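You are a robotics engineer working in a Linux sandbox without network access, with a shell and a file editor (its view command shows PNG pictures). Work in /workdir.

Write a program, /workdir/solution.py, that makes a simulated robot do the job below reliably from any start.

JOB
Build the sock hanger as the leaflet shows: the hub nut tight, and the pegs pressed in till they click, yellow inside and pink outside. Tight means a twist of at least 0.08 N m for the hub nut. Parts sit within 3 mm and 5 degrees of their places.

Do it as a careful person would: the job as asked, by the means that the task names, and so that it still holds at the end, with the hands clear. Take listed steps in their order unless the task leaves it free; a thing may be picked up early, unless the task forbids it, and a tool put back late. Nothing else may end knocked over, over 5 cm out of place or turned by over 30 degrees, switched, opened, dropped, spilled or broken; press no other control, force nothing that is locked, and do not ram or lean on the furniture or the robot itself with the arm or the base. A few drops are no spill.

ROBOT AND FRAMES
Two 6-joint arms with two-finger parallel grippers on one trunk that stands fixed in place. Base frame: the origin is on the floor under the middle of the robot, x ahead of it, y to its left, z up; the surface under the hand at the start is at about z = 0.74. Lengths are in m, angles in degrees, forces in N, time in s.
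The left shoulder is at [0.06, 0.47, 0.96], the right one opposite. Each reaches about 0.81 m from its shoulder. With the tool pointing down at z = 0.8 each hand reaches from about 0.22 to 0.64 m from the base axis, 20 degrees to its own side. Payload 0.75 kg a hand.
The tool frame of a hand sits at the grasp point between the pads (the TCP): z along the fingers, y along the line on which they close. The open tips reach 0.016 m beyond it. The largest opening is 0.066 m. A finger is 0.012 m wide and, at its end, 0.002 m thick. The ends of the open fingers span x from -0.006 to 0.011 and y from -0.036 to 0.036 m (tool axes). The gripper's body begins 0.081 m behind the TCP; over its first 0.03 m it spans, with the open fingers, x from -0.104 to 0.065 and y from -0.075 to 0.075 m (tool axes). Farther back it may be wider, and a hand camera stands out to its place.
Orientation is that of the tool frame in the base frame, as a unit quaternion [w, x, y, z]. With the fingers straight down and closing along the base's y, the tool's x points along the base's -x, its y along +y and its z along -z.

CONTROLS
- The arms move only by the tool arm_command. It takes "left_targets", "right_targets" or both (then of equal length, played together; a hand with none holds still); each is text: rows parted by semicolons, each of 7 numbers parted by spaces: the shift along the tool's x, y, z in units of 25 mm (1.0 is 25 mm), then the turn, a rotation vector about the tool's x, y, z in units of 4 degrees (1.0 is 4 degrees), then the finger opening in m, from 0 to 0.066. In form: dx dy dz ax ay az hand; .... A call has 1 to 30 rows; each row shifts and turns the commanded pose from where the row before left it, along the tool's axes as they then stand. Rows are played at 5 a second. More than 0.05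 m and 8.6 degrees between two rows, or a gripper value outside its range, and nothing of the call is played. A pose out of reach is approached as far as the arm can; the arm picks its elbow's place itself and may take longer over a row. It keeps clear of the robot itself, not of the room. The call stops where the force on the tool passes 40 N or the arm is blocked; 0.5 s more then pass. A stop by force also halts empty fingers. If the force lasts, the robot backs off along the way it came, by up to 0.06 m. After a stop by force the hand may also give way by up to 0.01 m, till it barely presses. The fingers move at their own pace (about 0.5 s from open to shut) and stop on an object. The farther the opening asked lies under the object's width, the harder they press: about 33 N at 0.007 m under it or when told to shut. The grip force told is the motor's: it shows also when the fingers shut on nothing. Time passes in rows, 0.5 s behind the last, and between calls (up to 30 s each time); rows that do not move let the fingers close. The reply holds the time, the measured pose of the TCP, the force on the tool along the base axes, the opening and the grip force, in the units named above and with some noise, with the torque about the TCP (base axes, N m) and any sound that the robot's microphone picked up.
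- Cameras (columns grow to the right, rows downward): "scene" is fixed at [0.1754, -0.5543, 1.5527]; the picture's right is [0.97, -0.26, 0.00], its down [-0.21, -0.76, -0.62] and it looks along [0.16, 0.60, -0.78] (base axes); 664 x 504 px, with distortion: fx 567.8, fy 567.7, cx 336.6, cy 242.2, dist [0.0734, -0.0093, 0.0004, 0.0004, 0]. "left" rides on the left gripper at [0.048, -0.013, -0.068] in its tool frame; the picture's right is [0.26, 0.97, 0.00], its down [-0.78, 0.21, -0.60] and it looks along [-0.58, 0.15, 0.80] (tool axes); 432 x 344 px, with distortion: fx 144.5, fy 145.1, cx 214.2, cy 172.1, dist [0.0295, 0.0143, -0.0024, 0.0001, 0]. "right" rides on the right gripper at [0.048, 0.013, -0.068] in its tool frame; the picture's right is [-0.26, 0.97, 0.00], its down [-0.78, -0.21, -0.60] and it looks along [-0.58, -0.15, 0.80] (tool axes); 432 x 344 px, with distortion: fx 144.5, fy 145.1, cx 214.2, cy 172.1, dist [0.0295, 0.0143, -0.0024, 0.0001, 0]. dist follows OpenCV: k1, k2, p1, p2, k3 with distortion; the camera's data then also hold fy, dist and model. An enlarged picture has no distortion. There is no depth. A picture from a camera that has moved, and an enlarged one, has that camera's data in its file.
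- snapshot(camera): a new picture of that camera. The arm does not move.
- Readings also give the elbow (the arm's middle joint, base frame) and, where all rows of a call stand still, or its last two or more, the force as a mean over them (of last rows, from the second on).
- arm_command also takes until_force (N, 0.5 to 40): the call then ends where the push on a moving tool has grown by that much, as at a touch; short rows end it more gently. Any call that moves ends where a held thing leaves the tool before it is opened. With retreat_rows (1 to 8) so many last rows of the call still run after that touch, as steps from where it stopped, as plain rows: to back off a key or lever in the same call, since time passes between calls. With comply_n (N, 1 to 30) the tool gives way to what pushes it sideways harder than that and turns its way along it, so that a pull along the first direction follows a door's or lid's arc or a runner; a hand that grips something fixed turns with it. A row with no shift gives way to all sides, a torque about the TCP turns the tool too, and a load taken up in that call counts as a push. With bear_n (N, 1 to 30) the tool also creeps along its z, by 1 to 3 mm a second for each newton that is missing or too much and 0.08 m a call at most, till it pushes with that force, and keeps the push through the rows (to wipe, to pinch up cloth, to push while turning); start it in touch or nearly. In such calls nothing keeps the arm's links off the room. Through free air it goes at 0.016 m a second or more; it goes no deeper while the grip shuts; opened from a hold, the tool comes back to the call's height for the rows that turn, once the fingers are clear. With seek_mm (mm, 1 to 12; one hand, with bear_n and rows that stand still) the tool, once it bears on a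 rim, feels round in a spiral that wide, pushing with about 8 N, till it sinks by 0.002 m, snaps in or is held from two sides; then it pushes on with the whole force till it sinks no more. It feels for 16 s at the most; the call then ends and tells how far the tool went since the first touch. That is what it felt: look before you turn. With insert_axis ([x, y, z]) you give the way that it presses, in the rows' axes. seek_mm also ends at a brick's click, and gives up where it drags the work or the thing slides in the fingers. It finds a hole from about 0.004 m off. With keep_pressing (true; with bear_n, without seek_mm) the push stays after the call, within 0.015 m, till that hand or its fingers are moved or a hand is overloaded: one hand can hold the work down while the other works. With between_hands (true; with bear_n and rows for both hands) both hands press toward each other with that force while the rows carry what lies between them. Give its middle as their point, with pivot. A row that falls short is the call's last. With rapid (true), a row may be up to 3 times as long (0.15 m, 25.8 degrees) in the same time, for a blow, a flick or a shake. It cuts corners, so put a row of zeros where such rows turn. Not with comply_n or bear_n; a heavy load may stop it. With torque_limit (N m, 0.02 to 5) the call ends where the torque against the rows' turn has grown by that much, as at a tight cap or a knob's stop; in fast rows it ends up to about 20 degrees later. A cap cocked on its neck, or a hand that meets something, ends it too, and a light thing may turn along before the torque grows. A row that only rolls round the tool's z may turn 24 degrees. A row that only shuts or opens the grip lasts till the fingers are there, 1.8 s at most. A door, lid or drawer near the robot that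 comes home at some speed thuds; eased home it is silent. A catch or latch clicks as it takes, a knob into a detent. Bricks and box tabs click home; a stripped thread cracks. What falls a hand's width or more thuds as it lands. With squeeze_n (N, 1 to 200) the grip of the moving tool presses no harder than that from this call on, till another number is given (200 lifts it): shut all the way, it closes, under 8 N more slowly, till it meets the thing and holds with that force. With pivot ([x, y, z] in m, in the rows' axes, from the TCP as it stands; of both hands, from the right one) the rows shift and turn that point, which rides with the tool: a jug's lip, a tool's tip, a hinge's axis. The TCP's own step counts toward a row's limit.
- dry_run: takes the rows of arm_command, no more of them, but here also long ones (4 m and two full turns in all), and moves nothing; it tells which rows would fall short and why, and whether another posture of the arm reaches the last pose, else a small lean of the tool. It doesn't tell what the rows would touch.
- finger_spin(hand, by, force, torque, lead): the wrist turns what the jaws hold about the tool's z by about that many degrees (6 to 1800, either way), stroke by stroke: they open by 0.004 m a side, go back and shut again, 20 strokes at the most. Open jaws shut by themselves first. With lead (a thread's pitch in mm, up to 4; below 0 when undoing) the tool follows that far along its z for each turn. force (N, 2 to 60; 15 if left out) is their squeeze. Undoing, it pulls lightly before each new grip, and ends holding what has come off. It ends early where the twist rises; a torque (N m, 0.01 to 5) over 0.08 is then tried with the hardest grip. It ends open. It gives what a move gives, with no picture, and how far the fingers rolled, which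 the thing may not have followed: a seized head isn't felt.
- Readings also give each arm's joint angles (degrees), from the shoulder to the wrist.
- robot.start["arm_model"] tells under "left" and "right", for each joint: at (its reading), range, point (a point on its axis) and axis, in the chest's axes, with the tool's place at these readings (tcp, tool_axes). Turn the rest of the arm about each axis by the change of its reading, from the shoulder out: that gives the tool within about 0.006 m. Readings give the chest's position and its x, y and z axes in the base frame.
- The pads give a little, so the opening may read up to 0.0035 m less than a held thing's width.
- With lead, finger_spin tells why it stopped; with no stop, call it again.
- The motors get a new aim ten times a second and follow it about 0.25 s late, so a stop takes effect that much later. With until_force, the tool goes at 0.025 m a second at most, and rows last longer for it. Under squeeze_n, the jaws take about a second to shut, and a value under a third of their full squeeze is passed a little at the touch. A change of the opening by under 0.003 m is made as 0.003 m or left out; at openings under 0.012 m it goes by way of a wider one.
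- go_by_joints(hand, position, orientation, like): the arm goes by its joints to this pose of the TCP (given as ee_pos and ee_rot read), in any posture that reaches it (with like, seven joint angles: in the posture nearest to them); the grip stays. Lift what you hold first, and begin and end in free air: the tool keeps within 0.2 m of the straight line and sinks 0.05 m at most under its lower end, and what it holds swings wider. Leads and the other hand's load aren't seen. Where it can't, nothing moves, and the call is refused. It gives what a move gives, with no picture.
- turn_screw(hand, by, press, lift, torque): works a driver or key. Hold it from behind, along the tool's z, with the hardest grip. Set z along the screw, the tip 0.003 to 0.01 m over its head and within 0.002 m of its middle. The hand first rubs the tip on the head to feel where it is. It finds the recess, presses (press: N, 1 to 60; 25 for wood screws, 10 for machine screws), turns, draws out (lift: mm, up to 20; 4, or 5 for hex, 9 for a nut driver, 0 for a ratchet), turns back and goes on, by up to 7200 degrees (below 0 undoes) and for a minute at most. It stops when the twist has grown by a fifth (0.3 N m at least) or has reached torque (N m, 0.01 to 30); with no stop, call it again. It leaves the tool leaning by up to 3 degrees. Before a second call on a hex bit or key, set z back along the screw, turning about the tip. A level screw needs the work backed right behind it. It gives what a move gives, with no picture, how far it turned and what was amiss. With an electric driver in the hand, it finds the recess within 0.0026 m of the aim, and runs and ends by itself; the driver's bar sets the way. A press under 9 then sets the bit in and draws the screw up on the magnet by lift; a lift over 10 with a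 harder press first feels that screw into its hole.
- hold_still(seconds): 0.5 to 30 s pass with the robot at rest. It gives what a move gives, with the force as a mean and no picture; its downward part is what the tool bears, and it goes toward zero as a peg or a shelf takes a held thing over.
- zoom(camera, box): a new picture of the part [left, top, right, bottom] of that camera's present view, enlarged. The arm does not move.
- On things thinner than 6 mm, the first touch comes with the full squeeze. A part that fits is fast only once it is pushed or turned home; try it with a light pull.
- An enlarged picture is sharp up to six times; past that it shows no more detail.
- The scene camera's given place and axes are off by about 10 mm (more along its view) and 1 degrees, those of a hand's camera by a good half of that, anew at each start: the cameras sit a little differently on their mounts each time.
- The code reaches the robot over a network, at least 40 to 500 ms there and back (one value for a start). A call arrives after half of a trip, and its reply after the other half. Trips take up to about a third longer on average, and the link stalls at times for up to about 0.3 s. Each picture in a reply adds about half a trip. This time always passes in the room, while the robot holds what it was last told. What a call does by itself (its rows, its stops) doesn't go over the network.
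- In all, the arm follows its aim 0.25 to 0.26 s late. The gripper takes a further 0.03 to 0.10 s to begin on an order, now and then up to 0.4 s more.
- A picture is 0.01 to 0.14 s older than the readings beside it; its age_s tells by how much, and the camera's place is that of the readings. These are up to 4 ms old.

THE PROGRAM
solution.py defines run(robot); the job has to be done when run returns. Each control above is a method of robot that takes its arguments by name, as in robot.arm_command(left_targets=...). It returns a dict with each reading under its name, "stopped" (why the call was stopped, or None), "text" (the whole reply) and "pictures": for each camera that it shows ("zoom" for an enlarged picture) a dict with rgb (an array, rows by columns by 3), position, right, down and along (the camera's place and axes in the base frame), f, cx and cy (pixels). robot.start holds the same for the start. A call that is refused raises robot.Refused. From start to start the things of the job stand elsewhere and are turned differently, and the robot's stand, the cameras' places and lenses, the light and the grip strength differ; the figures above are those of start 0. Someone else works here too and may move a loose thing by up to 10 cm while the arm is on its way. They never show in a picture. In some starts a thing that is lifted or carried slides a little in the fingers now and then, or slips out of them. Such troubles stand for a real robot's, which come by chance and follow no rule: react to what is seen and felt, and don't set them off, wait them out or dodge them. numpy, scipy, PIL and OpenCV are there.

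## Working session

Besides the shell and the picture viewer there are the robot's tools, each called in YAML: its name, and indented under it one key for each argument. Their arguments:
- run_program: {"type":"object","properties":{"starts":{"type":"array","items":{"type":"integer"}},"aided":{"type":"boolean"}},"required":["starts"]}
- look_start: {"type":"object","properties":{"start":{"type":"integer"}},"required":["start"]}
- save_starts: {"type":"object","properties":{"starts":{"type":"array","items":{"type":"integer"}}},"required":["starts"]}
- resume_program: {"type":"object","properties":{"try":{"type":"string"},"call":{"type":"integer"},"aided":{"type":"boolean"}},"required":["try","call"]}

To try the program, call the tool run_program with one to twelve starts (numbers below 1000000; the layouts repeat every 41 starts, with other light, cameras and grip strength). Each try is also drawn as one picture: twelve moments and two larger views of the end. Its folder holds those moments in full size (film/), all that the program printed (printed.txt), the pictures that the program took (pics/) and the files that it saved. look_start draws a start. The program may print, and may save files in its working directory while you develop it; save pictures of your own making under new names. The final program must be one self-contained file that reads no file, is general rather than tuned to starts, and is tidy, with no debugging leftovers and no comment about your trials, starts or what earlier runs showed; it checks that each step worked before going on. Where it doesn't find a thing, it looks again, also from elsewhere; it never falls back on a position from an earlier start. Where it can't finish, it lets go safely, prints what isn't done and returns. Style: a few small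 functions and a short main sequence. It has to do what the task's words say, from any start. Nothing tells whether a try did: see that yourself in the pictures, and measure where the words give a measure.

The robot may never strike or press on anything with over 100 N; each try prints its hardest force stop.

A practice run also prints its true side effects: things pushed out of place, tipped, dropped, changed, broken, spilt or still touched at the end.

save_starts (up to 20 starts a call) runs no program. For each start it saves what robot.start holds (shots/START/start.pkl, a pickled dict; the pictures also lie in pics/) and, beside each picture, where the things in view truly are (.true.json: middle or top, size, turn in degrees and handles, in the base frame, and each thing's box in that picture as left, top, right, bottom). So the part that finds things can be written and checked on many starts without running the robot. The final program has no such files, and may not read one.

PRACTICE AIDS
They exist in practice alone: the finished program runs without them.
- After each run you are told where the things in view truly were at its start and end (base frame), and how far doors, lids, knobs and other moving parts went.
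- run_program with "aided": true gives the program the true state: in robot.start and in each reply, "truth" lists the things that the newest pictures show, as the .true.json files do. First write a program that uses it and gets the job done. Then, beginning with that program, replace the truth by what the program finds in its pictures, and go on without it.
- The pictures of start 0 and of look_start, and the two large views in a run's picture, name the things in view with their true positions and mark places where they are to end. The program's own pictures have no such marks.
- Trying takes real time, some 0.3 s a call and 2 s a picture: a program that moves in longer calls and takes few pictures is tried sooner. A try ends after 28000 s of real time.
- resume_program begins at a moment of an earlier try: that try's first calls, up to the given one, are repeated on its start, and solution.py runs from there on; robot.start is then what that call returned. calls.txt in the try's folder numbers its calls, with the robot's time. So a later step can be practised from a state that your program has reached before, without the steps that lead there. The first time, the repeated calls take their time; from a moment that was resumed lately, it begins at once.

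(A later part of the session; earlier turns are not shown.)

View /workdir/dev/a.png

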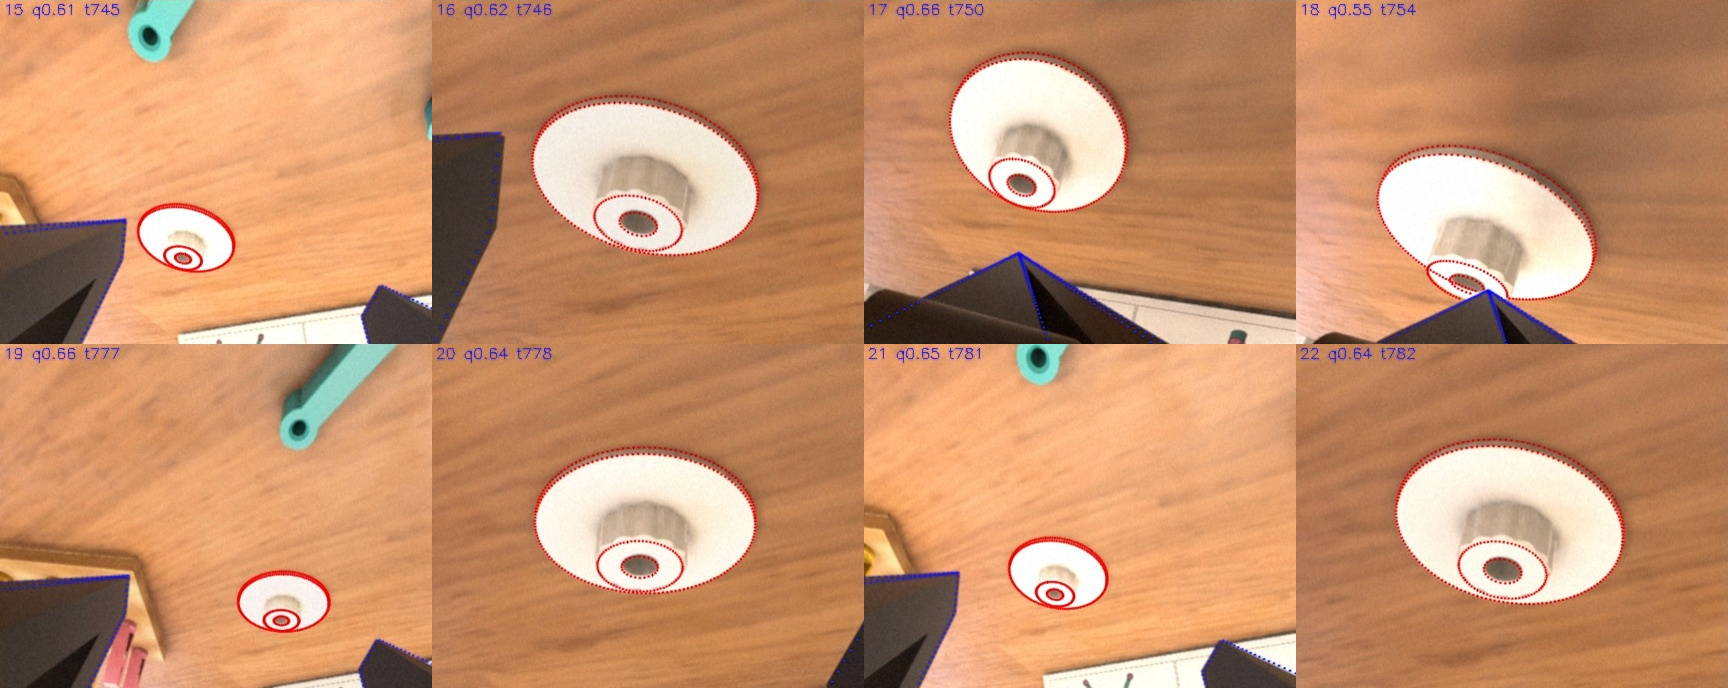

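View /workdir/runs/039_start10/film.png

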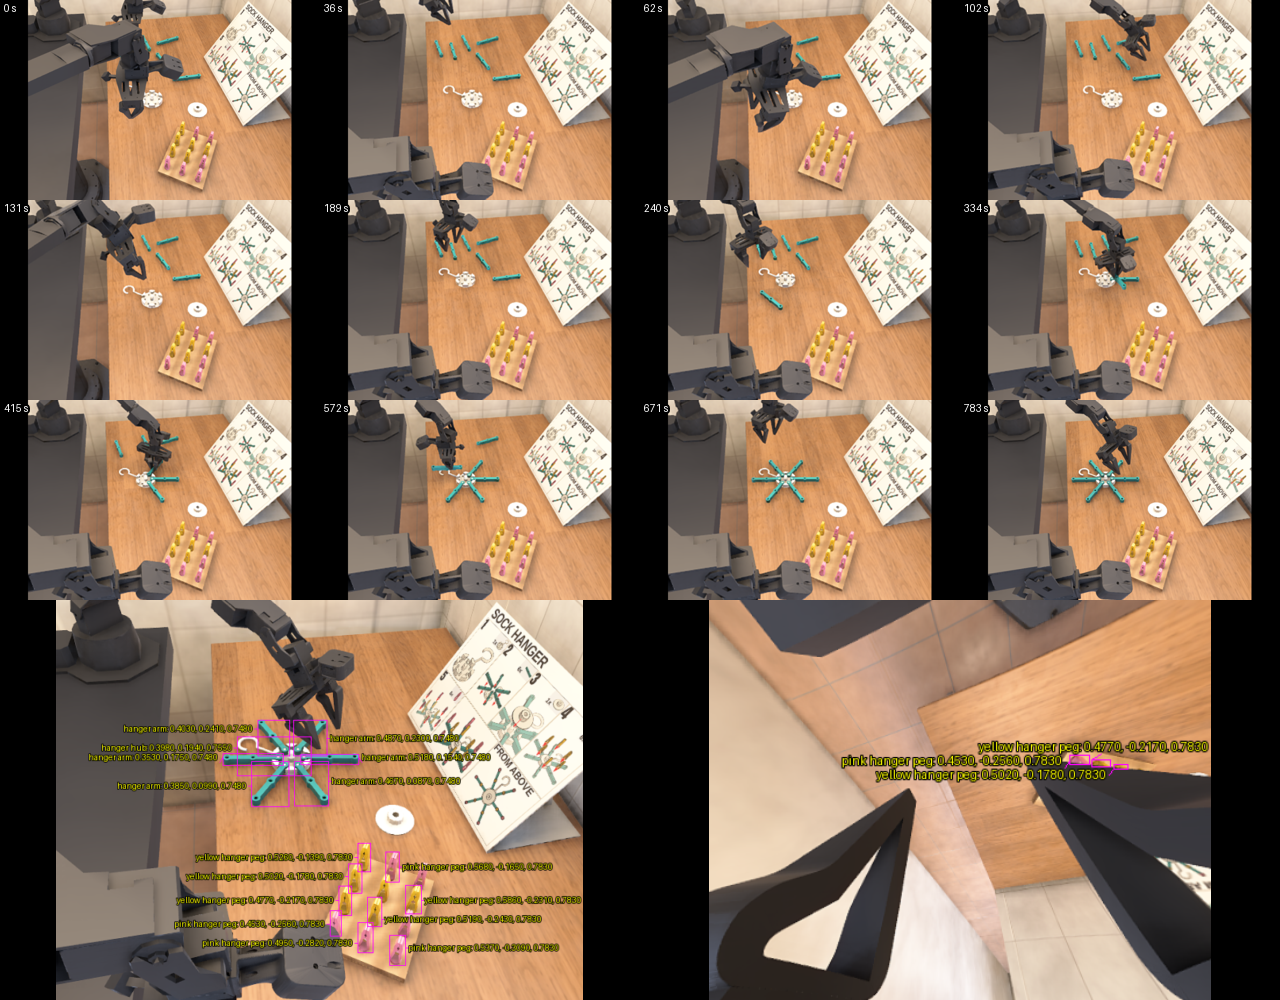

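```bash
cd /workdir; wc -l src/*; cat build.sh; cat src/a_geometry.py src/b_vision.py
```

```text
  192 src/a_geometry.py
  165 src/b_vision.py
  227 src/c_hand.py
  186 src/d_things.py
  158 src/e_table.py
  191 src/f_handling.py
  312 src/g_job.py
   71 src/z_debug.py
 1502 total
#!/bin/sh
# usage: build.sh [experiment]   (no argument: the final program)
if [ -z "$1" ]; then cat src/[a-y]_*.py > solution.py; else cat src/[a-y]_*.py $1 src/z_debug.py > solution.py; fi
"""Builds the sock hanger: arms on the hub's pins, the nut on top, then the yellow and the pink pegs.

Lengths are in mm and angles in degrees; a pose is a 4x4 matrix. Parts are found by fitting their
edges in the hand cameras' pictures, and a held part is steered by what one picture shows of it
and of its seat.
"""
import itertools
from collections import namedtuple

import cv2
import numpy as np
from numpy.linalg import inv, norm
from scipy.ndimage import gaussian_filter1d
from scipy.spatial import ConvexHull, cKDTree
from scipy.spatial.transform import Rotation


class Trouble(Exception):
    """A step did not work out."""


# ---------------------------------------------------------------- poses

def rot(vector):
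    return cv2.Rodrigues(np.radians(np.array(vector, float)))[0]


def pose(x=0., y=0., z=0., yaw=0., lean=(0, 0, 0)):
    T = np.eye(4)
    T[:3, :3] = rot(lean) @ rot([0, 0, yaw])
    T[:3, 3] = x, y, z
    return T


def frame(R, position):
    T = pose(*position)
    T[:3, :3] = Rotation.from_matrix(R).as_matrix()
    return T


def carried(T, points):
    return np.asarray(points) @ T[:3, :3].T + T[:3, 3]


def six(T):
    """Shift and rotation vector of a pose."""
    return np.r_[T[:3, 3], np.degrees(Rotation.from_matrix(T[:3, :3]).as_rotvec())]


def wrap(angle, span=360):
    return (angle + span / 2) % span - span / 2


def heading(v):
    return np.degrees(np.arctan2(v[1], v[0]))


def lean_of(T):
    axis = np.cross([0, 0, 1], T[:3, 2])
    return axis / max(norm(axis), 1e-9) * np.degrees(np.arctan2(norm(axis), T[2, 2]))


def yaw_of(T):
    return heading(rot(-lean_of(T)) @ T[:3, 0])


def level(T):
    return pose(*T[:3, 3], yaw_of(T))


def raised(T, height):
    return pose(z=height) @ T


def gap_to(points, others):
    """The distance on the table from each point to the nearest of the others."""
    return cKDTree(np.vstack([others, [9e3] * 3])[:, :2]).query(points[..., :2])[0]


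# ---------------------------------------------------------------- shapes

def ring(radius, z, x=0., y=0., n=24):
    a = np.arange(n) * 2 * np.pi / n
    return np.c_[x + radius * np.cos(a), y + radius * np.sin(a), np.full(n, z)]


def cylinder(radius, z0, z1, x=0., n=24):
    return np.vstack([ring(radius, z0, x, n=n), ring(radius, z1, x, n=n)])


def prism(corners, z0, z1):
    return np.array([(x, y, z) for x, y in corners for z in (z0, z1)], float)


def box(x0, x1, half, z0, z1):
    return prism([(x0, half), (x0, -half), (x1, half), (x1, -half)], z0, z1)


def rod(a, b, radius, z):
    section = ring(radius, 0, n=12)[:, [2, 0, 1]] @ rot([0, 0, heading(np.subtract(b, a))]).T
    return np.vstack([section + (*a, z), section + (*b, z)])


class Shape:
    """Convex solids and flat loops of one colour, with points spaced along their edges."""

    def __init__(self, colour, solids, loops=()):
        self.colour, self.solids = colour, [np.array(s, float) for s in solids]
        self.corners = np.vstack(self.solids)
        self.middle = (self.corners.min(0) + self.corners.max(0)) / 2
        self.radius = norm(self.corners - self.middle, axis=1).max()
        self.planes, lines, up = [], [], np.array([0, 0, 1.])
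        for k, solid in enumerate(self.solids):
            hull = ConvexHull(solid)
            self.planes.append(np.unique(hull.equations.round(5), axis=0))
            for i, (corners, neighbours) in enumerate(zip(hull.simplices, hull.neighbors)):
                for j, other in enumerate(neighbours):
                    n1, n2 = hull.equations[i, :3], hull.equations[other, :3]
                    if other > i and n1 @ n2 < .9999:
                        lines.append((*solid[np.delete(corners, j)], n1, n2, k))
        lines += [(a, b, up, up, -1) for loop in loops for a, b in zip(loop, np.roll(loop, 1, 0))]
        rows = []
        for a, b, n1, n2, k in lines:
            n = max(1, round(norm(b - a) / 1.5))
            rows += [[*(a + t * (b - a)), *(b - a) / norm(b - a), *n1, *n2, k] for t in (np.arange(n) + .5) / n]
        rows = np.array(rows)
        for k, planes in enumerate(self.planes):
            inside = (rows[:, :3] @ planes[:, :3].T + planes[:, 3]).max(1) < .05
            rows = rows[~inside | (rows[:, 12] == k) | (rows[:, 12] < 0)]
        self.points, self.tangents, self.n1, self.n2 = np.split(rows[:, :12], 4, 1)
        self.crease = ((self.n1 * self.n2).sum(1) < .8) | (rows[:, 12] < 0)

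    def hides(self, points, eye, margin):
        rays, hidden = eye - points, np.zeros(len(points), bool)
        near = norm(np.cross(rays, self.middle - points), axis=1) < (self.radius + 1) * norm(rays, axis=1)
        for planes in self.planes if near.any() else ():
            rate = rays[near] @ planes[:, :3].T
            t = (margin - points[near] @ planes[:, :3].T - planes[:, 3]) / np.where(abs(rate) < 1e-9, 1e-9, rate)
            hidden[near] |= np.where(rate < 0, t, 0).max(1).clip(0) < np.where(rate >= 0, t, 1).min(1).clip(None, 1)
        return hidden

    def visible(self, T, others):
        """The edge points that a camera sees; all poses are in the camera's frame."""
        eye = inv(T)[:3, 3]
        front1, front2 = (((eye - self.points) * n).sum(1) > 0 for n in (self.n1, self.n2))
        seen = np.flatnonzero((self.crease & (front1 | front2)) | (front1 != front2))
        seen = seen[~self.hides(self.points[seen], eye, -.15)]
        for shape, place in others:
            seen = seen[~shape.hides(carried(inv(place) @ T, self.points[seen]), inv(place)[:3, 3], .7)]
        return seen


def finger(y, heights):
    """Points of a finger with its pad at y, in the hand frame: origin between the tips, z toward the wrist, x toward the camera."""
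    return np.array([(x, y + np.copysign(out * z, y), z) for z in heights for x, out in (
        (5.1 + .275 * z, .128), (5.1 + .192 * z, .433), (0, .433), (-5.1 - .345 * z, .09), (-5.1 - .345 * z, .433))])


def fingers(gap, length):
    return Shape('dark', [finger(side * abs(gap) / 2, (.01, length)) for side in (1., -1.)])


WEDGE = prism([(42.85, 0), (40.35, 12.65), (31.2, 3.25), (31.2, -3.25), (40.35, -12.65)], 3, 15.6)
HOOK = [(43, 0), (87, 0)] + [carried(pose(112, 0, 0, a), [22, 0, 0])[:2] for a in range(-150, 130, 38)]
SEATS = [pose(yaw=30 + 60 * k) @ pose(28) for k in range(6)]
HUB = Shape('white', [cylinder(43, 0, 3, n=48), cylinder(7.9, 3, 15.8), cylinder(5.9, 15.8, 29.3)]
            + [rod(a, b, 3.3, 3) for a, b in zip(HOOK, HOOK[1:])]
            + [carried(pose(yaw=60 * k), WEDGE) for k in range(6)]
            + [carried(seat, cylinder(3.5, 3, 13.9)) for seat in SEATS])
HOLES = {'yellow': pose(55, 0, 17.3), 'pink': pose(110, 0, 17.3)}
ARM = Shape('teal', [cylinder(8.4, 3.7, 15.5), cylinder(8.7, 0, 15.5, 55), cylinder(8.7, 0, 15.5, 110),
                     box(0, 19.5, 5.85, 3.7, 15.5), box(18.5, 110, 5.85, 0, 15.5)],
            [ring(3.8, 15.5), ring(4.7, 15.5, 55), ring(4.7, 15.5, 110), prism([(19, -5), (19, 5)], 15.5, 15.5)[::2]])
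NUT = Shape('white', [cylinder(37.6, 1.4, 4, n=48)], [ring(6.15, 19), ring(14.4, 19)])
PEG_LEVELS = [box(-x, x, 6, z, z) for x, z in ((8.9, 4.8), (6.1, 32.5), (6.5, 48.5), (3.5, 62.4))]
PEGS = {colour: Shape(colour, [cylinder(9, 0, 4.8), np.vstack(PEG_LEVELS[:2]), np.vstack(PEG_LEVELS[1:])]) for colour in HOLES}
SLOTS = [pose(x, y) for x in (-50, 0, 50) for y in (-69, -23, 23, 69)]
BOARD_TOP, NUT_HOME = 17.6, 15.6
PLATE = Shape('wood', [box(-72, 72, 91, 0, BOARD_TOP)], [ring(3.5, BOARD_TOP, *slot[:2, 3]) for slot in SLOTS])


class Part:
    """A shape placed in a model or on a parent part. give weighs how firmly its six freedoms are tied to its home."""

    def __init__(self, shape, home=np.eye(4), give=None, parent=None):
        self.shape, self.home, self.give, self.parent = shape, home, give, parent
        self.place, self.match, self.fast = home, 0., False

    def in_model(self):
        return self.parent.place @ self.place if self.parent else self.place


# ---------------------------------------------------------------- pictures

TINTS = 'teal', 'yellow', 'pink'


def read(image, at):
    at = at.clip(-9, 9999).astype(np.float32)
    return cv2.remap(image.astype(np.float32, copy=False), at[..., 0], at[..., 1], cv2.INTER_LINEAR, borderMode=cv2.BORDER_REPLICATE)


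class Picture:
    """A picture without distortion, with its colours sorted against that of the wooden table."""

    def __init__(self, data, eye, wood):
        self.eye, self.f, self.centre = eye, data['f'], np.array([data['cx'], data['cy']])
        self.image = cv2.GaussianBlur(data['rgb'].astype(np.float32), (0, 0), .7)
        self.size = np.array(self.image.shape[1::-1])
        log = np.log(cv2.GaussianBlur(self.image, (0, 0), .8) + 8)
        a, b, bright = log[..., 1] - log[..., 0], log[..., 2] - log[..., 1], self.image.max(2)
        if wood is None:
            brown = (a > -.55) & (a < -.17) & (b > -.55) & (b < -.17) & (bright > 70)
            wood = (np.median(a[brown]), np.median(b[brown])) if brown.mean() > .02 else (-.3, -.36)
        self.wood, a, b = wood, a - wood[0], b - wood[1]
        teal = a > .47
        dark = (bright < 100) & ~teal & (a + b > .2) & (a > .05)
        pink, yellow = (b - a > .3) & (a < .08), (b < -.25) & ~teal
        self.masks = dict(teal=teal, dark=dark, white=(a + b > .3) & (a > .12) & ~teal & ~dark,
                          pink=pink, yellow=yellow, peg=pink | yellow)
        self.tints = cv2.GaussianBlur(np.dstack([self.masks[colour] for colour in TINTS]).astype(np.float32), (0, 0), .8)

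    def pixels(self, points):
        return self.centre + self.f * points[..., :2] / np.maximum(points[..., 2:], 1)

    def sample(self, image, points, outside=0.):
        """The image's values where these points of the base frame appear."""
        at = self.pixels(carried(inv(self.eye), points)).clip(-9, 9999).astype(np.float32)
        return cv2.remap(image.astype(np.float32), at[..., 0], at[..., 1], cv2.INTER_LINEAR, borderValue=outside)

    def outline(self, placed, shrink=1):
        out = np.zeros(self.size[::-1] // shrink, np.uint8)
        for shape, T in placed:
            for solid in shape.solids:
                corners = ((self.pixels(carried(T, solid)) + .5) / shrink - .5).clip(-2000, 2000)
                cv2.fillConvexPoly(out, cv2.convexHull((corners * 8).astype(np.int32)), 1, shift=3)
        return out

    def normals(self, points, tangents):
        at = self.pixels(points)
        along = self.pixels(points + .1 * tangents) - at
        return at, along[:, ::-1] * (-1, 1) / (norm(along, axis=1)[:, None] + 1e-12)

    def rims(self, placed, seen):
        """For each model point on the rim of a coloured patch: its colour's number, signed by the side it lies on."""
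        out = []
        bodies = [self.outline([(shape, T) for shape, T in placed if shape.colour == colour]) for colour in TINTS]
        for (shape, T), i in zip(placed, seen):
            out.append(np.zeros(len(i), int))
            if shape.colour in TINTS and len(i):
                k = TINTS.index(shape.colour)
                at, normal = self.normals(carried(T, shape.points[i]), shape.tangents[i] @ T[:3, :3].T)
                sides = read(bodies[k], at[:, None] + normal[:, None] * [[-2], [2]])
                out[-1] = (k + 1) * (sides[:, 0] - sides[:, 1]).round().astype(int)
        return out

    def edges(self, points, tangents, rims, reach):
        """For each model point: its normal in the picture, the nearest edge along that, and the edge's weight."""
        at, normal = self.normals(points, tangents)
        steps = np.arange(-reach - 2, reach + 2.1, .5)
        grid = at[:, None] + steps[:, None] * normal[:, None]
        profile = sum(read(self.image, grid + side * normal[:, None, ::-1] * (1, -1)) for side in (-1, 0, 1)) / 3
        slope, steps = norm(profile[:, 2:] - profile[:, :-2], axis=2), steps[2:-2]
        before, peak, after = slope[:, :-2], slope[:, 1:-1], slope[:, 2:]
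        score = ((peak > before) & (peak >= after) & (peak > 4)) * np.sqrt(peak.clip(0, 60)) * np.exp(-.75 * (steps / reach) ** 2)
        tint = read(self.tints, grid)[np.arange(len(at)), :, abs(rims) - 1] * np.sign(rims)[:, None]
        score *= 1 + 4 * (tint[:, :-4] - tint[:, 4:]).clip(0)
        best = np.arange(len(at)), score.argmax(1)
        before, peak, after, found = before[best], peak[best], after[best], score[best] > 0
        offset = steps[best[1]] + .25 * (before - after) / np.minimum(before - 2 * peak + after, -1e-6)
        return normal, (at * normal).sum(1) + np.where(found, offset, 0), found * peak.clip(0, 30) / 30 * np.where(rims, 2, 1)

    def shows(self, points):
        at = self.pixels(points)
        return (at > 2).all(1) & (at < self.size - 3).all(1) & (points[:, 2] > 10)


def search(picture, parts, guesses, reach, blockers, shrink=3):
    """Slides the model's outline over the patches of its colours. Returns the poses, the best first."""
    parts = [part for part in parts if part.shape is not PLATE]
    colours = {'peg' if part.shape.colour in PEGS else part.shape.colour for part in parts}
    field = np.any([picture.masks[colour] for colour in colours], 0) * 2. - 1
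    if 'dark' not in colours:
        field[picture.masks['dark'] | (picture.outline(blockers) > 0)] = 0
    w, h = picture.size // shrink
    field = cv2.resize(field[:h * shrink, :w * shrink].astype(np.float32), (int(w), int(h)), interpolation=cv2.INTER_AREA)
    centre, found = np.mean([carried(part.in_model(), part.shape.middle) for part in parts], 0), []
    for T in guesses:
        T, scale = T.copy(), picture.f / max(carried(T, centre)[2], 20) / shrink
        for span in (int(reach * scale) + 1, max(2, int(reach * scale / 3))):
            body = picture.outline([(part.shape, T @ part.in_model()) for part in parts], shrink).astype(np.float32)
            template = body - 2 * cv2.GaussianBlur(body, (0, 0), 3 * scale) * (1 - body)
            _, score, _, (u, v) = cv2.minMaxLoc(cv2.matchTemplate(np.pad(field, span), template, cv2.TM_CCORR))
            middle = carried(T, centre)
            ray = middle / middle[2] + np.array([u - span, v - span, 0]) * shrink / picture.f
            T[:3, 3] += ray * (middle @ T[:3, 2]) / (ray @ T[:3, 2]) - middle
        found.append((score / (norm(template) + 1), T))
    return [T for _, T in sorted(found, key=lambda entry: -entry[0])]


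def track(picture, parts, T, blockers, give, rest, enough):
    """Fits the model's edges to the picture's. Returns its pose, the share of edges that match, and the parts' places."""
    def in_model():
        return [place if k < 0 else places[k] @ place for k, place in zip(parents, places)]

    places, parents = [part.place for part in parts], np.array([parts.index(part.parent) if part.parent else -1 for part in parts])
    ties = np.concatenate([np.zeros(6) + give] + [part.give or [1e6] * 6 for part in parts])
    for turn, reach in enumerate((14, 10, 8, 6, 5, 3, 2, 2)):
        placed = [(part.shape, T @ P) for part, P in zip(parts, in_model())]
        if turn % 2 == 0:
            seen = [shape.visible(P, placed[:k] + placed[k + 1:] + blockers) for k, (shape, P) in enumerate(placed)]
            seen = [i[picture.shows(carried(P, shape.points[i]))] for i, (shape, P) in zip(seen, placed)]
            rims = np.concatenate(picture.rims(placed, seen))
        owner = np.repeat(np.arange(len(parts)), [len(i) for i in seen])
        if len(owner) < 20:
            return T, 0., places, [0.] * len(parts)
        own = [part.shape.points[i] for part, i in zip(parts, seen)]
        normal, target, strength = picture.edges(
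            np.vstack([carried(P, points) for (_, P), points in zip(placed, own)]),
            np.vstack([shape.tangents[i] @ P[:3, :3].T for (shape, P), i in zip(placed, seen)]), rims, reach)
        for step in range(4):
            model = np.vstack([carried(P, points) for P, points in zip(in_model(), own)])
            X = carried(T, model)
            error = target - (picture.pixels(X) * normal).sum(1)
            weight = strength / (1 + (4 * error / reach) ** 2) ** (2 if step else 1)
            pull = picture.f / X[:, 2:] * np.c_[normal, -(normal * X[:, :2]).sum(1) / X[:, 2]] @ T[:3, :3]
            J = np.zeros((len(X), len(ties)))
            J[:, :6] = np.c_[pull, np.radians(np.cross(model, pull))]
            strain = [six(inv(T) @ rest)] + [np.zeros(6)] * len(parts)
            for k, (part, P) in enumerate(zip(parts, in_model())):
                if part.give:
                    rides = (owner == k) | (parents[owner] == k)
                    local = pull[rides] @ P[:3, :3]
                    J[rides, 6 * k + 6:6 * k + 12] = np.c_[local, np.radians(np.cross(carried(inv(P), model[rides]), local))]
                    strain[k + 1] = six(inv(places[k]) @ part.home)
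            damping = np.tile([1, 1, 1, .3, .3, .3], len(parts) + 1) * reach / 2
            change = np.linalg.solve(J.T @ (J * weight[:, None]) + np.diag(ties + damping),
                                     J.T @ (weight * error) + ties * np.concatenate(strain))
            T, *places = [P @ pose(*d[:3], lean=d[3:]) for P, d in zip([T] + places, change.reshape(-1, 6))]
    good = (abs(error) < 1) & (strength > 0)
    return T, good.sum() / max(enough, len(good)), places, [good[owner == k].mean() if len(i) > 30 else np.nan for k, i in enumerate(seen)]


def fit(picture, parts, guesses, blockers=(), reach=0, give=0, rest=None, enough=0):
    """The model's pose in the base frame and how well it matches; loose parts get their new places."""
    view = inv(picture.eye)
    blockers, starts = [(shape, view @ T) for shape, T in blockers], [view @ T for T in guesses]
    if reach:
        scaled = [frame(T[:3, :3], T[:3, 3] * scale) for T in starts for scale in (.92, 1, 1.08)]
        starts = starts[:1] + search(picture, parts, scaled, reach, blockers)[:3 if len(guesses) == 1 else 5]
    fits = [track(picture, parts, T, blockers, give, T if rest is None else view @ rest, enough) for T in starts]
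    T, match, places, matches = max(fits, key=lambda result: result[1])
    for part, place, part.match in zip(parts, places, matches):
        part.place = place
    return picture.eye @ T, match
```

```bash
cd /workdir; cat src/c_hand.py src/d_things.py
```

```text
# ---------------------------------------------------------------- hands

ON_AXIS = pose(3.6)
TIP = ON_AXIS @ pose(z=16, lean=(180, 0, 0))
BODY = np.array([(x, y, 97) for x in np.linspace(-104, 65, 5) for y in np.linspace(-75, 75, 5)] + [(48, 0, 72)])
TABLE, STAND = 740., 245.
LINK, STIFFNESS = 302, 200e3


class Hand:
    """One arm. Its poses are those of the hand frame, corrected for the tilt that its readings miss."""
    reply = None

    def __init__(self, robot, side):
        self.robot, self.side, self.sign = robot, side, 1 if side == 'left' else -1
        self.shoulder = np.array([60., 470 * self.sign, 960])
        self.gap, self.tilt, self.wood = 66, np.eye(3), None
        self.held, self.origin, self.clicked = None, None, False
        data = robot.start['pictures'][side]
        self.f, self.centre = data['f'], np.array([data['cx'], data['cy']])
        self.size = np.array(data['rgb'].shape[1::-1])
        Hand.reply = robot.start
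        self.camera = inv(self.at()) @ frame(np.c_[data['right'], data['down'], data['along']],
                                             1000 * np.array(data['position']))

    def call(self, name, **arguments):
        try:
            reply = getattr(self.robot, name)(**arguments)
        except self.robot.Refused as refusal:
            raise Trouble(f'the robot refused a call ({refusal})')
        self.clicked |= 'snap' in reply['text']
        return reply

    def read(self, name):
        return np.array(Hand.reply[f'{self.side}_{name}'])

    def width(self):
        return 1000 * float(self.read('finger_gap'))

    def load(self):
        return self.read('contact_force')[2]

    def bearing(self, T):
        return heading(T[:3, 3] - self.shoulder)

    def distance(self, points):
        return norm(np.asarray(points)[..., :2] - self.shoulder[:2], axis=-1)

    def toil(self, points, spread=0):
        """How hard it is to work straight down within this distance of these places."""
        return (abs(self.distance(points) - 420) + spread - 125).clip(0) + (STAND + spread - points[..., 0]).clip(0)

    def roll(self, T):
        return wrap(yaw_of(T) - self.bearing(T) - 180)

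    def skew(self, T):
        Z = rot([0, 0, self.bearing(T)])
        return Z @ self.tilt @ Z.T

    def at(self):
        T = frame(Rotation.from_quat(np.roll(self.read('ee_rot'), -1)).as_matrix(), 1000 * self.read('ee_pos'))
        return frame(self.skew(T) @ T[:3, :3], T[:3, 3]) @ TIP

    def as_read(self, T):
        tool = T @ inv(TIP)
        tool[:3, :3] = self.skew(tool).T @ tool[:3, :3]
        return tool

    def straighten(self, T):
        """Learns the hand's tilt from a thing that lies flat on the table, and returns that thing's pose anew."""
        before = self.at()
        Z = rot([0, 0, self.bearing(before)])
        self.tilt = Z.T @ rot(-lean_of(T)) @ Z @ self.tilt
        return level(self.at() @ inv(before) @ T)

    def wrist(self, T):
        return carried(self.as_read(T), [0, 0, -200]) - self.shoulder

    def stretch(self, T):
        """How far the arm has to reach out for this pose; it ends at 606 and gets unsteady before that."""
        x, y, z = self.wrist(T)
        return max(norm([x, y, z]), LINK + norm([np.hypot(x, y) - LINK, min(z - 47, 0)]))

    def leaned(self, T, lean):
        """The pose with its wrist tipped toward the shoulder or, for a negative lean, away from the robot's stand."""
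        return frame(rot(rot([0, 0, self.bearing(T) * (lean > 0)]) @ [0, -lean, 0]) @ T[:3, :3], T[:3, 3])

    def viewpoint(self, T, distance):
        """A pose that has this place in view. The hand leans to keep the arm bent, and to look past the robot's stand."""
        far, near = np.clip((self.distance(T[:3, 3]) - 530) / 7, 0, 45), np.clip((330 - T[0, 3]) / 4, 0, 30)
        return self.leaned(pose(*T[:2, 3], TABLE, self.bearing(T)), far - near) @ pose(-60, 0, distance + 1.3 * far, 180)

    def strained(self, force, T=None):
        """The pose to ask for so that the soft joints press straight down by this much more."""
        T = self.at() if T is None else T
        half = self.wrist(T) / 2
        up = np.cross(np.cross(half, [0, 0, 1]), half)
        elbow = self.shoulder + half + up / norm(up) * np.sqrt(max(0, LINK ** 2 - half @ half))
        for joint in (elbow, self.shoulder):
            bend = np.degrees(np.cross(T[:3, 3] - joint, [0, 0, -force]) / STIFFNESS)
            T = pose(*joint, lean=bend) @ pose(*-joint) @ T
        return T

    def rows(self, goals, step, swing=8):
        """Steps in the tool's own axes that lead through the goals; the wrist rolls the way that avoids its stop."""
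        poses = [self.at()]
        for goal in goals:
            start = poses[-1]
            turn = np.clip(self.roll(goal), -172, 172) + self.bearing(goal) - self.roll(start) - self.bearing(start)
            tip = lean_of(goal) - lean_of(start)
            n = int(np.ceil(max(1, norm((goal - start)[:3, 3]) / step, (abs(turn) + norm(tip)) / swing)))
            poses += [pose(*(start + t * (goal - start))[:3, 3], yaw_of(start) + t * turn, lean_of(start) + t * tip)
                      for t in np.arange(1, n + 1) / n]
        tools = [self.as_read(T) for T in poses]
        return [six(inv(a) @ b) for a, b in zip(tools, tools[1:])]

    def targets(self, rows, gap):
        return {f'{self.side}_targets': ';'.join(
            ' '.join(f'{v:.4f}' for v in (*row[:3] / 25, *row[3:] / 4, gap / 1000)) for row in rows)}

    def can_reach(self, T, gap):
        return 'every row is in reach' in self.call('dry_run', **self.targets(self.rows([T], 999, 90), gap))['text']

    def play(self, rows, **options):
        """False if the call was stopped."""
        for i in range(0, len(rows), 30):
            Hand.reply = self.call('arm_command', **self.targets(rows[i:i + 30], self.gap), **options)
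            if Hand.reply['stopped']:
                return False
        return True

    def move(self, *goals, step=30):
        return self.play(self.rows(goals, step))

    def travel(self, goal, clear=125):
        """Goes to the goal over the tops of the things on the table."""
        for _ in range(3):
            ends = [self.at(), goal]
            over = [raised(T, max(0, TABLE + clear - T[2, 3])) for T in ends]
            over = [pose(*rot([0, 0, self.bearing(T)]) @ [min(0, 570 - self.stretch(T)), 0, 0]) @ T for T in over]
            if self.move(*over * int(norm((ends[1] - ends[0])[:2, 3]) > 25), goal):
                return
        raise Trouble(f'the {self.side} arm is blocked')

    def land(self, goal, rise=16):
        """Comes down on the goal, always from the same side, so that the joints' friction acts alike each time."""
        aside = pose(*rot([0, 0, self.bearing(goal)]) @ [3, 7, rise + 2])
        self.move(aside @ goal, raised(goal, rise), goal, step=4)

    def press(self, force):
        """Presses down until a click is heard or the force is reached."""
        for _ in range(int(force / 2) + 2):
            if self.clicked or self.load() > force or not self.move(self.strained(min(3, 38 - self.load())), step=4):
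                return

    def unload(self):
        for _ in range(4):
            if self.load() > 3:
                self.move(self.strained(-.8 * self.load()), step=5)

    def lift(self, height):
        """Takes up the joints' friction first, so that the hand rises straight."""
        self.unload()
        start = self.at()
        for _ in range(5):
            if self.at()[2, 3] < start[2, 3] + .7:
                self.move(self.strained(-3), step=5)
        self.move(raised(start, min(height, 14)), step=4)
        if height > 14:
            self.move(raised(start, height), step=12)

    def grip(self, gap):
        self.gap = gap
        self.play([np.zeros(6)] * 2)

    def let_go(self, rise):
        self.unload()
        self.grip(min(66, self.width() + 18))
        self.held = None
        self.lift(rise)

    def look(self, points=None):
        """A picture enlarged to these points, or the whole view, taken once the hand is at rest."""
        for _ in range(8):
            before, Hand.reply = self.at(), self.call('hold_still', seconds=.5)
            if norm((self.at() - before)[:3, 3]) < 1.5:
                break
        corners = np.r_[0, 0, self.size]
        if points is not None:
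            X = carried(inv(self.at() @ self.camera), points)
            at = (self.centre + self.f * X[:, :2] / X[:, 2:].clip(10)).clip(0, self.size)
            half = self.size * np.clip((np.ptp(at, axis=0) / self.size).max(), .17, 1) / 2
            middle = ((at.min(0) + at.max(0)) / 2).clip(half, self.size - half)
            corners = np.r_[middle - half, middle + half]
        reply = self.call('zoom', camera=self.side, box=[int(round(v)) for v in corners])
        Hand.reply = {**Hand.reply, **reply}
        picture = Picture(reply['pictures']['zoom'], self.at() @ self.camera, self.wood)
        self.wood = picture.wood
        return picture

    def blockers(self):
        held = [(self.held.shape, self.at() @ self.held.place)] if self.held else []
        return [(fingers(self.width(), 70), self.at())] + held

    def find_fingers(self):
        """Measures where the camera really sits, from the outline of the fingers. False if they do not show."""
        self.grip(62)
        picture = self.look(carried(self.at(), box(-20, 20, 50, -10, 20)))
        picture.image = picture.image.max(2, keepdims=True).repeat(3, 2).clip(75, 135) * 2
        T, match = fit(picture, [Part(fingers(self.width(), 30))], [self.at()], reach=22, give=[0, 0, 0, 300, 300, 300])
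        found = match > .35 and norm((T - self.at())[:3, 3]) < 25
        if found:
            self.camera = inv(T) @ picture.eye
        return found

    def find_held(self, picture):
        """Measures how the held part sits between the fingers."""
        held, here = self.held, self.at()
        for reach in (0, 8):
            T, held.match = fit(picture, [Part(held.shape)], [here @ held.place], self.blockers()[:1], reach,
                                held.give, here @ held.home, 100)
            if held.match > .8:
                break
        if held.match > .45:
            held.place = inv(here) @ T


# ---------------------------------------------------------------- things

FLAT, FREE, NEARBY, GRIPPED = [0, 0, 0, 200, 200, 0], [0, 0, 0, 3, 3, 0], [0, 0, 8, 4, 4, 0], [0, 20, 0, 30, 1, 30]
SWINGS, SCREWED = [2e3] * 5 + [0], [2e3, 2e3, 0, 2e3, 2e3, 2e3]
STANDS, SNAPPED = [60, 60, 600, 60, 60, 2], [600, 600, 600, 60, 60, 2]
SPINE = np.array([(x, 0, 8) for x in range(0, 111, 10)])


def turns(step, span=360):
    return [pose(yaw=yaw) for yaw in range(0, span, step)]


class Thing:
    """A model that lies on the table, and where it was seen last."""
    give, least, sure, enough = FLAT, .48, .6, 150

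    def __init__(self, name, parts, colour=None, area=0, turns=()):
        self.name, self.parts, self.colour, self.area = name, parts, colour, area
        self.searches = [(35, turns), (110, turns)]
        self.pose, self.match, self.seen_by, self.beside = None, 0., None, []

    def where(self, part):
        return self.pose @ part.in_model()

    def outline(self, margin=0, part=None):
        points = np.vstack([carried(self.where(p), p.shape.points[::2]) for p in ([part] if part else self.parts)])
        return np.vstack([points + shift for shift in ring(margin, 0, n=4)]) if margin else points

    def radius(self):
        return norm((self.outline() - self.pose[:3, 3])[:, :2], axis=1).max()

    def pegs(self, colours=tuple(PEGS)):
        return [part for part in self.parts if part.shape.colour in colours]

    def possible(self, picture, T):
        return abs(T[2, 3] - TABLE) < 40 and norm(lean_of(T)) < 16

    def refit(self, hand, picture, reach=0, moves=(pose(),), give=FLAT, least=0):
        """Moves the model to where the picture shows it. False if it does not show there."""
        guesses, places = [self.pose @ move for move in moves], [part.place for part in self.parts]
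        T, self.match = fit(picture, self.parts, guesses, hand.blockers() + self.beside, reach, give, None, self.enough)
        if self.match < max(least, self.least) or not self.possible(picture, T):
            for part, place in zip(self.parts, places):
                part.place = place
            return False
        self.pose = hand.straighten(T) if give is FREE else level(T)
        return True

    def focus(self, hand, picture, part, reach=0):
        """Refits to a close picture of this part."""
        return self.refit(hand, picture, reach)

    def search(self, hand):
        """Looks for the thing round its last place, then closely. False if it is not there."""
        picture = hand.look(self.outline(120))
        found = any(self.refit(hand, picture, reach, moves, self.give, self.sure) for reach, moves in self.searches)
        return found and self.confirm(hand, hand.look(self.outline(12)))

    def confirm(self, hand, picture):
        return self.refit(hand, picture, give=self.give, least=self.sure - .05)


class Arm(Thing):
    """A loose arm. Its two ends look nearly alike."""
    least, enough = .55, 220

    def __init__(self, hanger):
        super().__init__('arm', [Part(ARM, pose(-55))], 'teal', 2300, turns(12, 180))
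        self.beside, self.seated = [(ARM, hanger.where(arm)) for arm in hanger.arms], hanger.spokes()

    def possible(self, picture, T):
        return super().possible(picture, T) and gap_to(carried(T @ pose(-55), SPINE), self.seated).mean() > 18

    def confirm(self, hand, picture):
        return self.refit(hand, picture, moves=turns(180), least=.6)


class Nut(Thing):
    """The loose nut. It has few edges, so it also has to show as a white disc."""
    least, sure = .38, .45

    def __init__(self):
        super().__init__('nut', [Part(NUT)], 'white', 5000, turns(360))

    def possible(self, picture, T):
        inside, around = (picture.sample(picture.masks['white'], carried(T, ring(r, 4))[None]).mean() for r in (28, 48))
        return super().possible(picture, T) and inside - around > .4


class Hanger(Thing):
    """The hub with all that has been put on it."""
    give = FREE

    def __init__(self):
        super().__init__('hub', [Part(HUB)], 'white', 7500, turns(12))

    @property
    def arms(self):
        return [part for part in self.parts if part.shape is ARM]

    @property
    def handle(self):
        """The part by which it is carried: the nut once that is on, else the hub."""
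        return next((part for part in self.parts if part.shape is NUT), self.parts[0])

    def free_seats(self):
        return [seat for seat in SEATS if not any(arm.home is seat for arm in self.arms)]

    def free_arms(self, colour):
        return [arm for arm in self.arms if not any(peg.parent is arm for peg in self.pegs([colour]))]

    def swings(self):
        return np.array([yaw_of(inv(arm.home) @ arm.place) for arm in self.arms])

    def spokes(self):
        return np.reshape([carried(self.where(arm), SPINE) for arm in self.arms], (-1, 3))

    def refit(self, hand, picture, reach=0, moves=(pose(),), give=FLAT, least=0):
        before, places = self.pose, [part.place for part in self.parts]
        if len(moves) > 1:
            guesses = [before @ move for move in moves]
            self.pose, reach = level(fit(picture, self.parts, guesses, hand.blockers(), reach, FLAT, None, self.enough)[0]), 0
            self.find_hook(picture)
            self.find_swings(picture)
        if super().refit(hand, picture, reach, give=give, least=least):
            for arm, swing in zip(self.arms, self.swings()):
                arm.place = arm.home @ pose(yaw=np.clip(swing, -15, 15))
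            return True
        self.pose = before
        for part, place in zip(self.parts, places):
            part.place = place
        return False

    def focus(self, hand, picture, part, reach=0):
        """An arm that bears a peg is fitted on its own, as a close picture of its end shows little of the hub."""
        arm = part.parent or part
        pegs = [peg for peg in self.pegs() if peg.parent is arm]
        if not pegs:
            return self.refit(hand, picture, reach)
        end, stem = arm.place @ HOLES['pink'], Part(ARM, inv(HOLES['pink']))
        branch = Thing('arm', [stem] + [Part(peg.shape, peg.home @ pose(yaw=yaw_of(peg.place)), SNAPPED, stem) for peg in pegs])
        branch.pose = self.pose @ end
        branch.beside = [(other.shape, self.where(other)) for other in self.parts if other not in [arm] + pegs]
        found = branch.refit(hand, picture, reach, give=NEARBY)
        self.pose, self.match = level(branch.pose @ inv(end)), branch.match
        return found

    def find_hook(self, picture):
        hook = np.array([(x, 0, 3) for x in range(50, 90, 5)] + [(x, y, 3) for x, y in HOOK[1:]])
        turned = np.array([carried(self.pose @ pose(yaw=yaw), hook) for yaw in range(360)])
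        shares = gaussian_filter1d(picture.sample(picture.masks['white'], turned).mean(1), 1.5, mode='wrap')
        if shares.max() > .3:
            self.pose = self.pose @ pose(yaw=shares.argmax())

    def find_swings(self, picture):
        coloured = picture.masks['teal'] | picture.masks['peg']
        strip = np.array([[(x, y, 15.5) for x in range(20, 116, 4)] for y in (-4, 0, 4)])
        for arm in self.arms:
            places = [arm.place] + [arm.home @ pose(yaw=swing) for swing in range(-16, 17, 2)]
            shares = [picture.sample(coloured, carried(self.pose @ place, strip)).mean() for place in places]
            if max(shares) > shares[0] + .1:
                arm.place = places[np.argmax(shares)]


class Board(Thing):
    """The board with the pegs that still stand in it."""
    give = FREE

    def __init__(self):
        pegs = [Part(peg, raised(slot, BOARD_TOP), STANDS) for slot, peg in zip(SLOTS, itertools.cycle(PEGS.values()))]
        super().__init__('peg board', [Part(PLATE)] + pegs, 'peg', 1e5, turns(10))
        self.searches.insert(0, (25, turns(360)))

    def confirm(self, hand, picture):
        """Makes sure that the model is no row of slots off, and tells the pegs' colours: the pinkest ones are pink."""
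        def pinkness(peg):
            body = picture.outline([(peg.shape, inv(picture.eye) @ self.where(peg))]) > 0
            return (picture.masks['pink'][body].sum() - picture.masks['yellow'][body].sum()) / (body.sum() + 1)

        rows = [pose(x, y) for x in (0, -50, 50) for y in (0, -46, 46)]
        if not self.refit(hand, picture, 0, rows, FREE, self.sure):
            return False
        yellow = len(self.pegs(['yellow']))
        for rank, peg in enumerate(sorted(self.pegs(), key=pinkness)):
            peg.shape = PEGS['yellow' if rank < yellow else 'pink']
        return True
```

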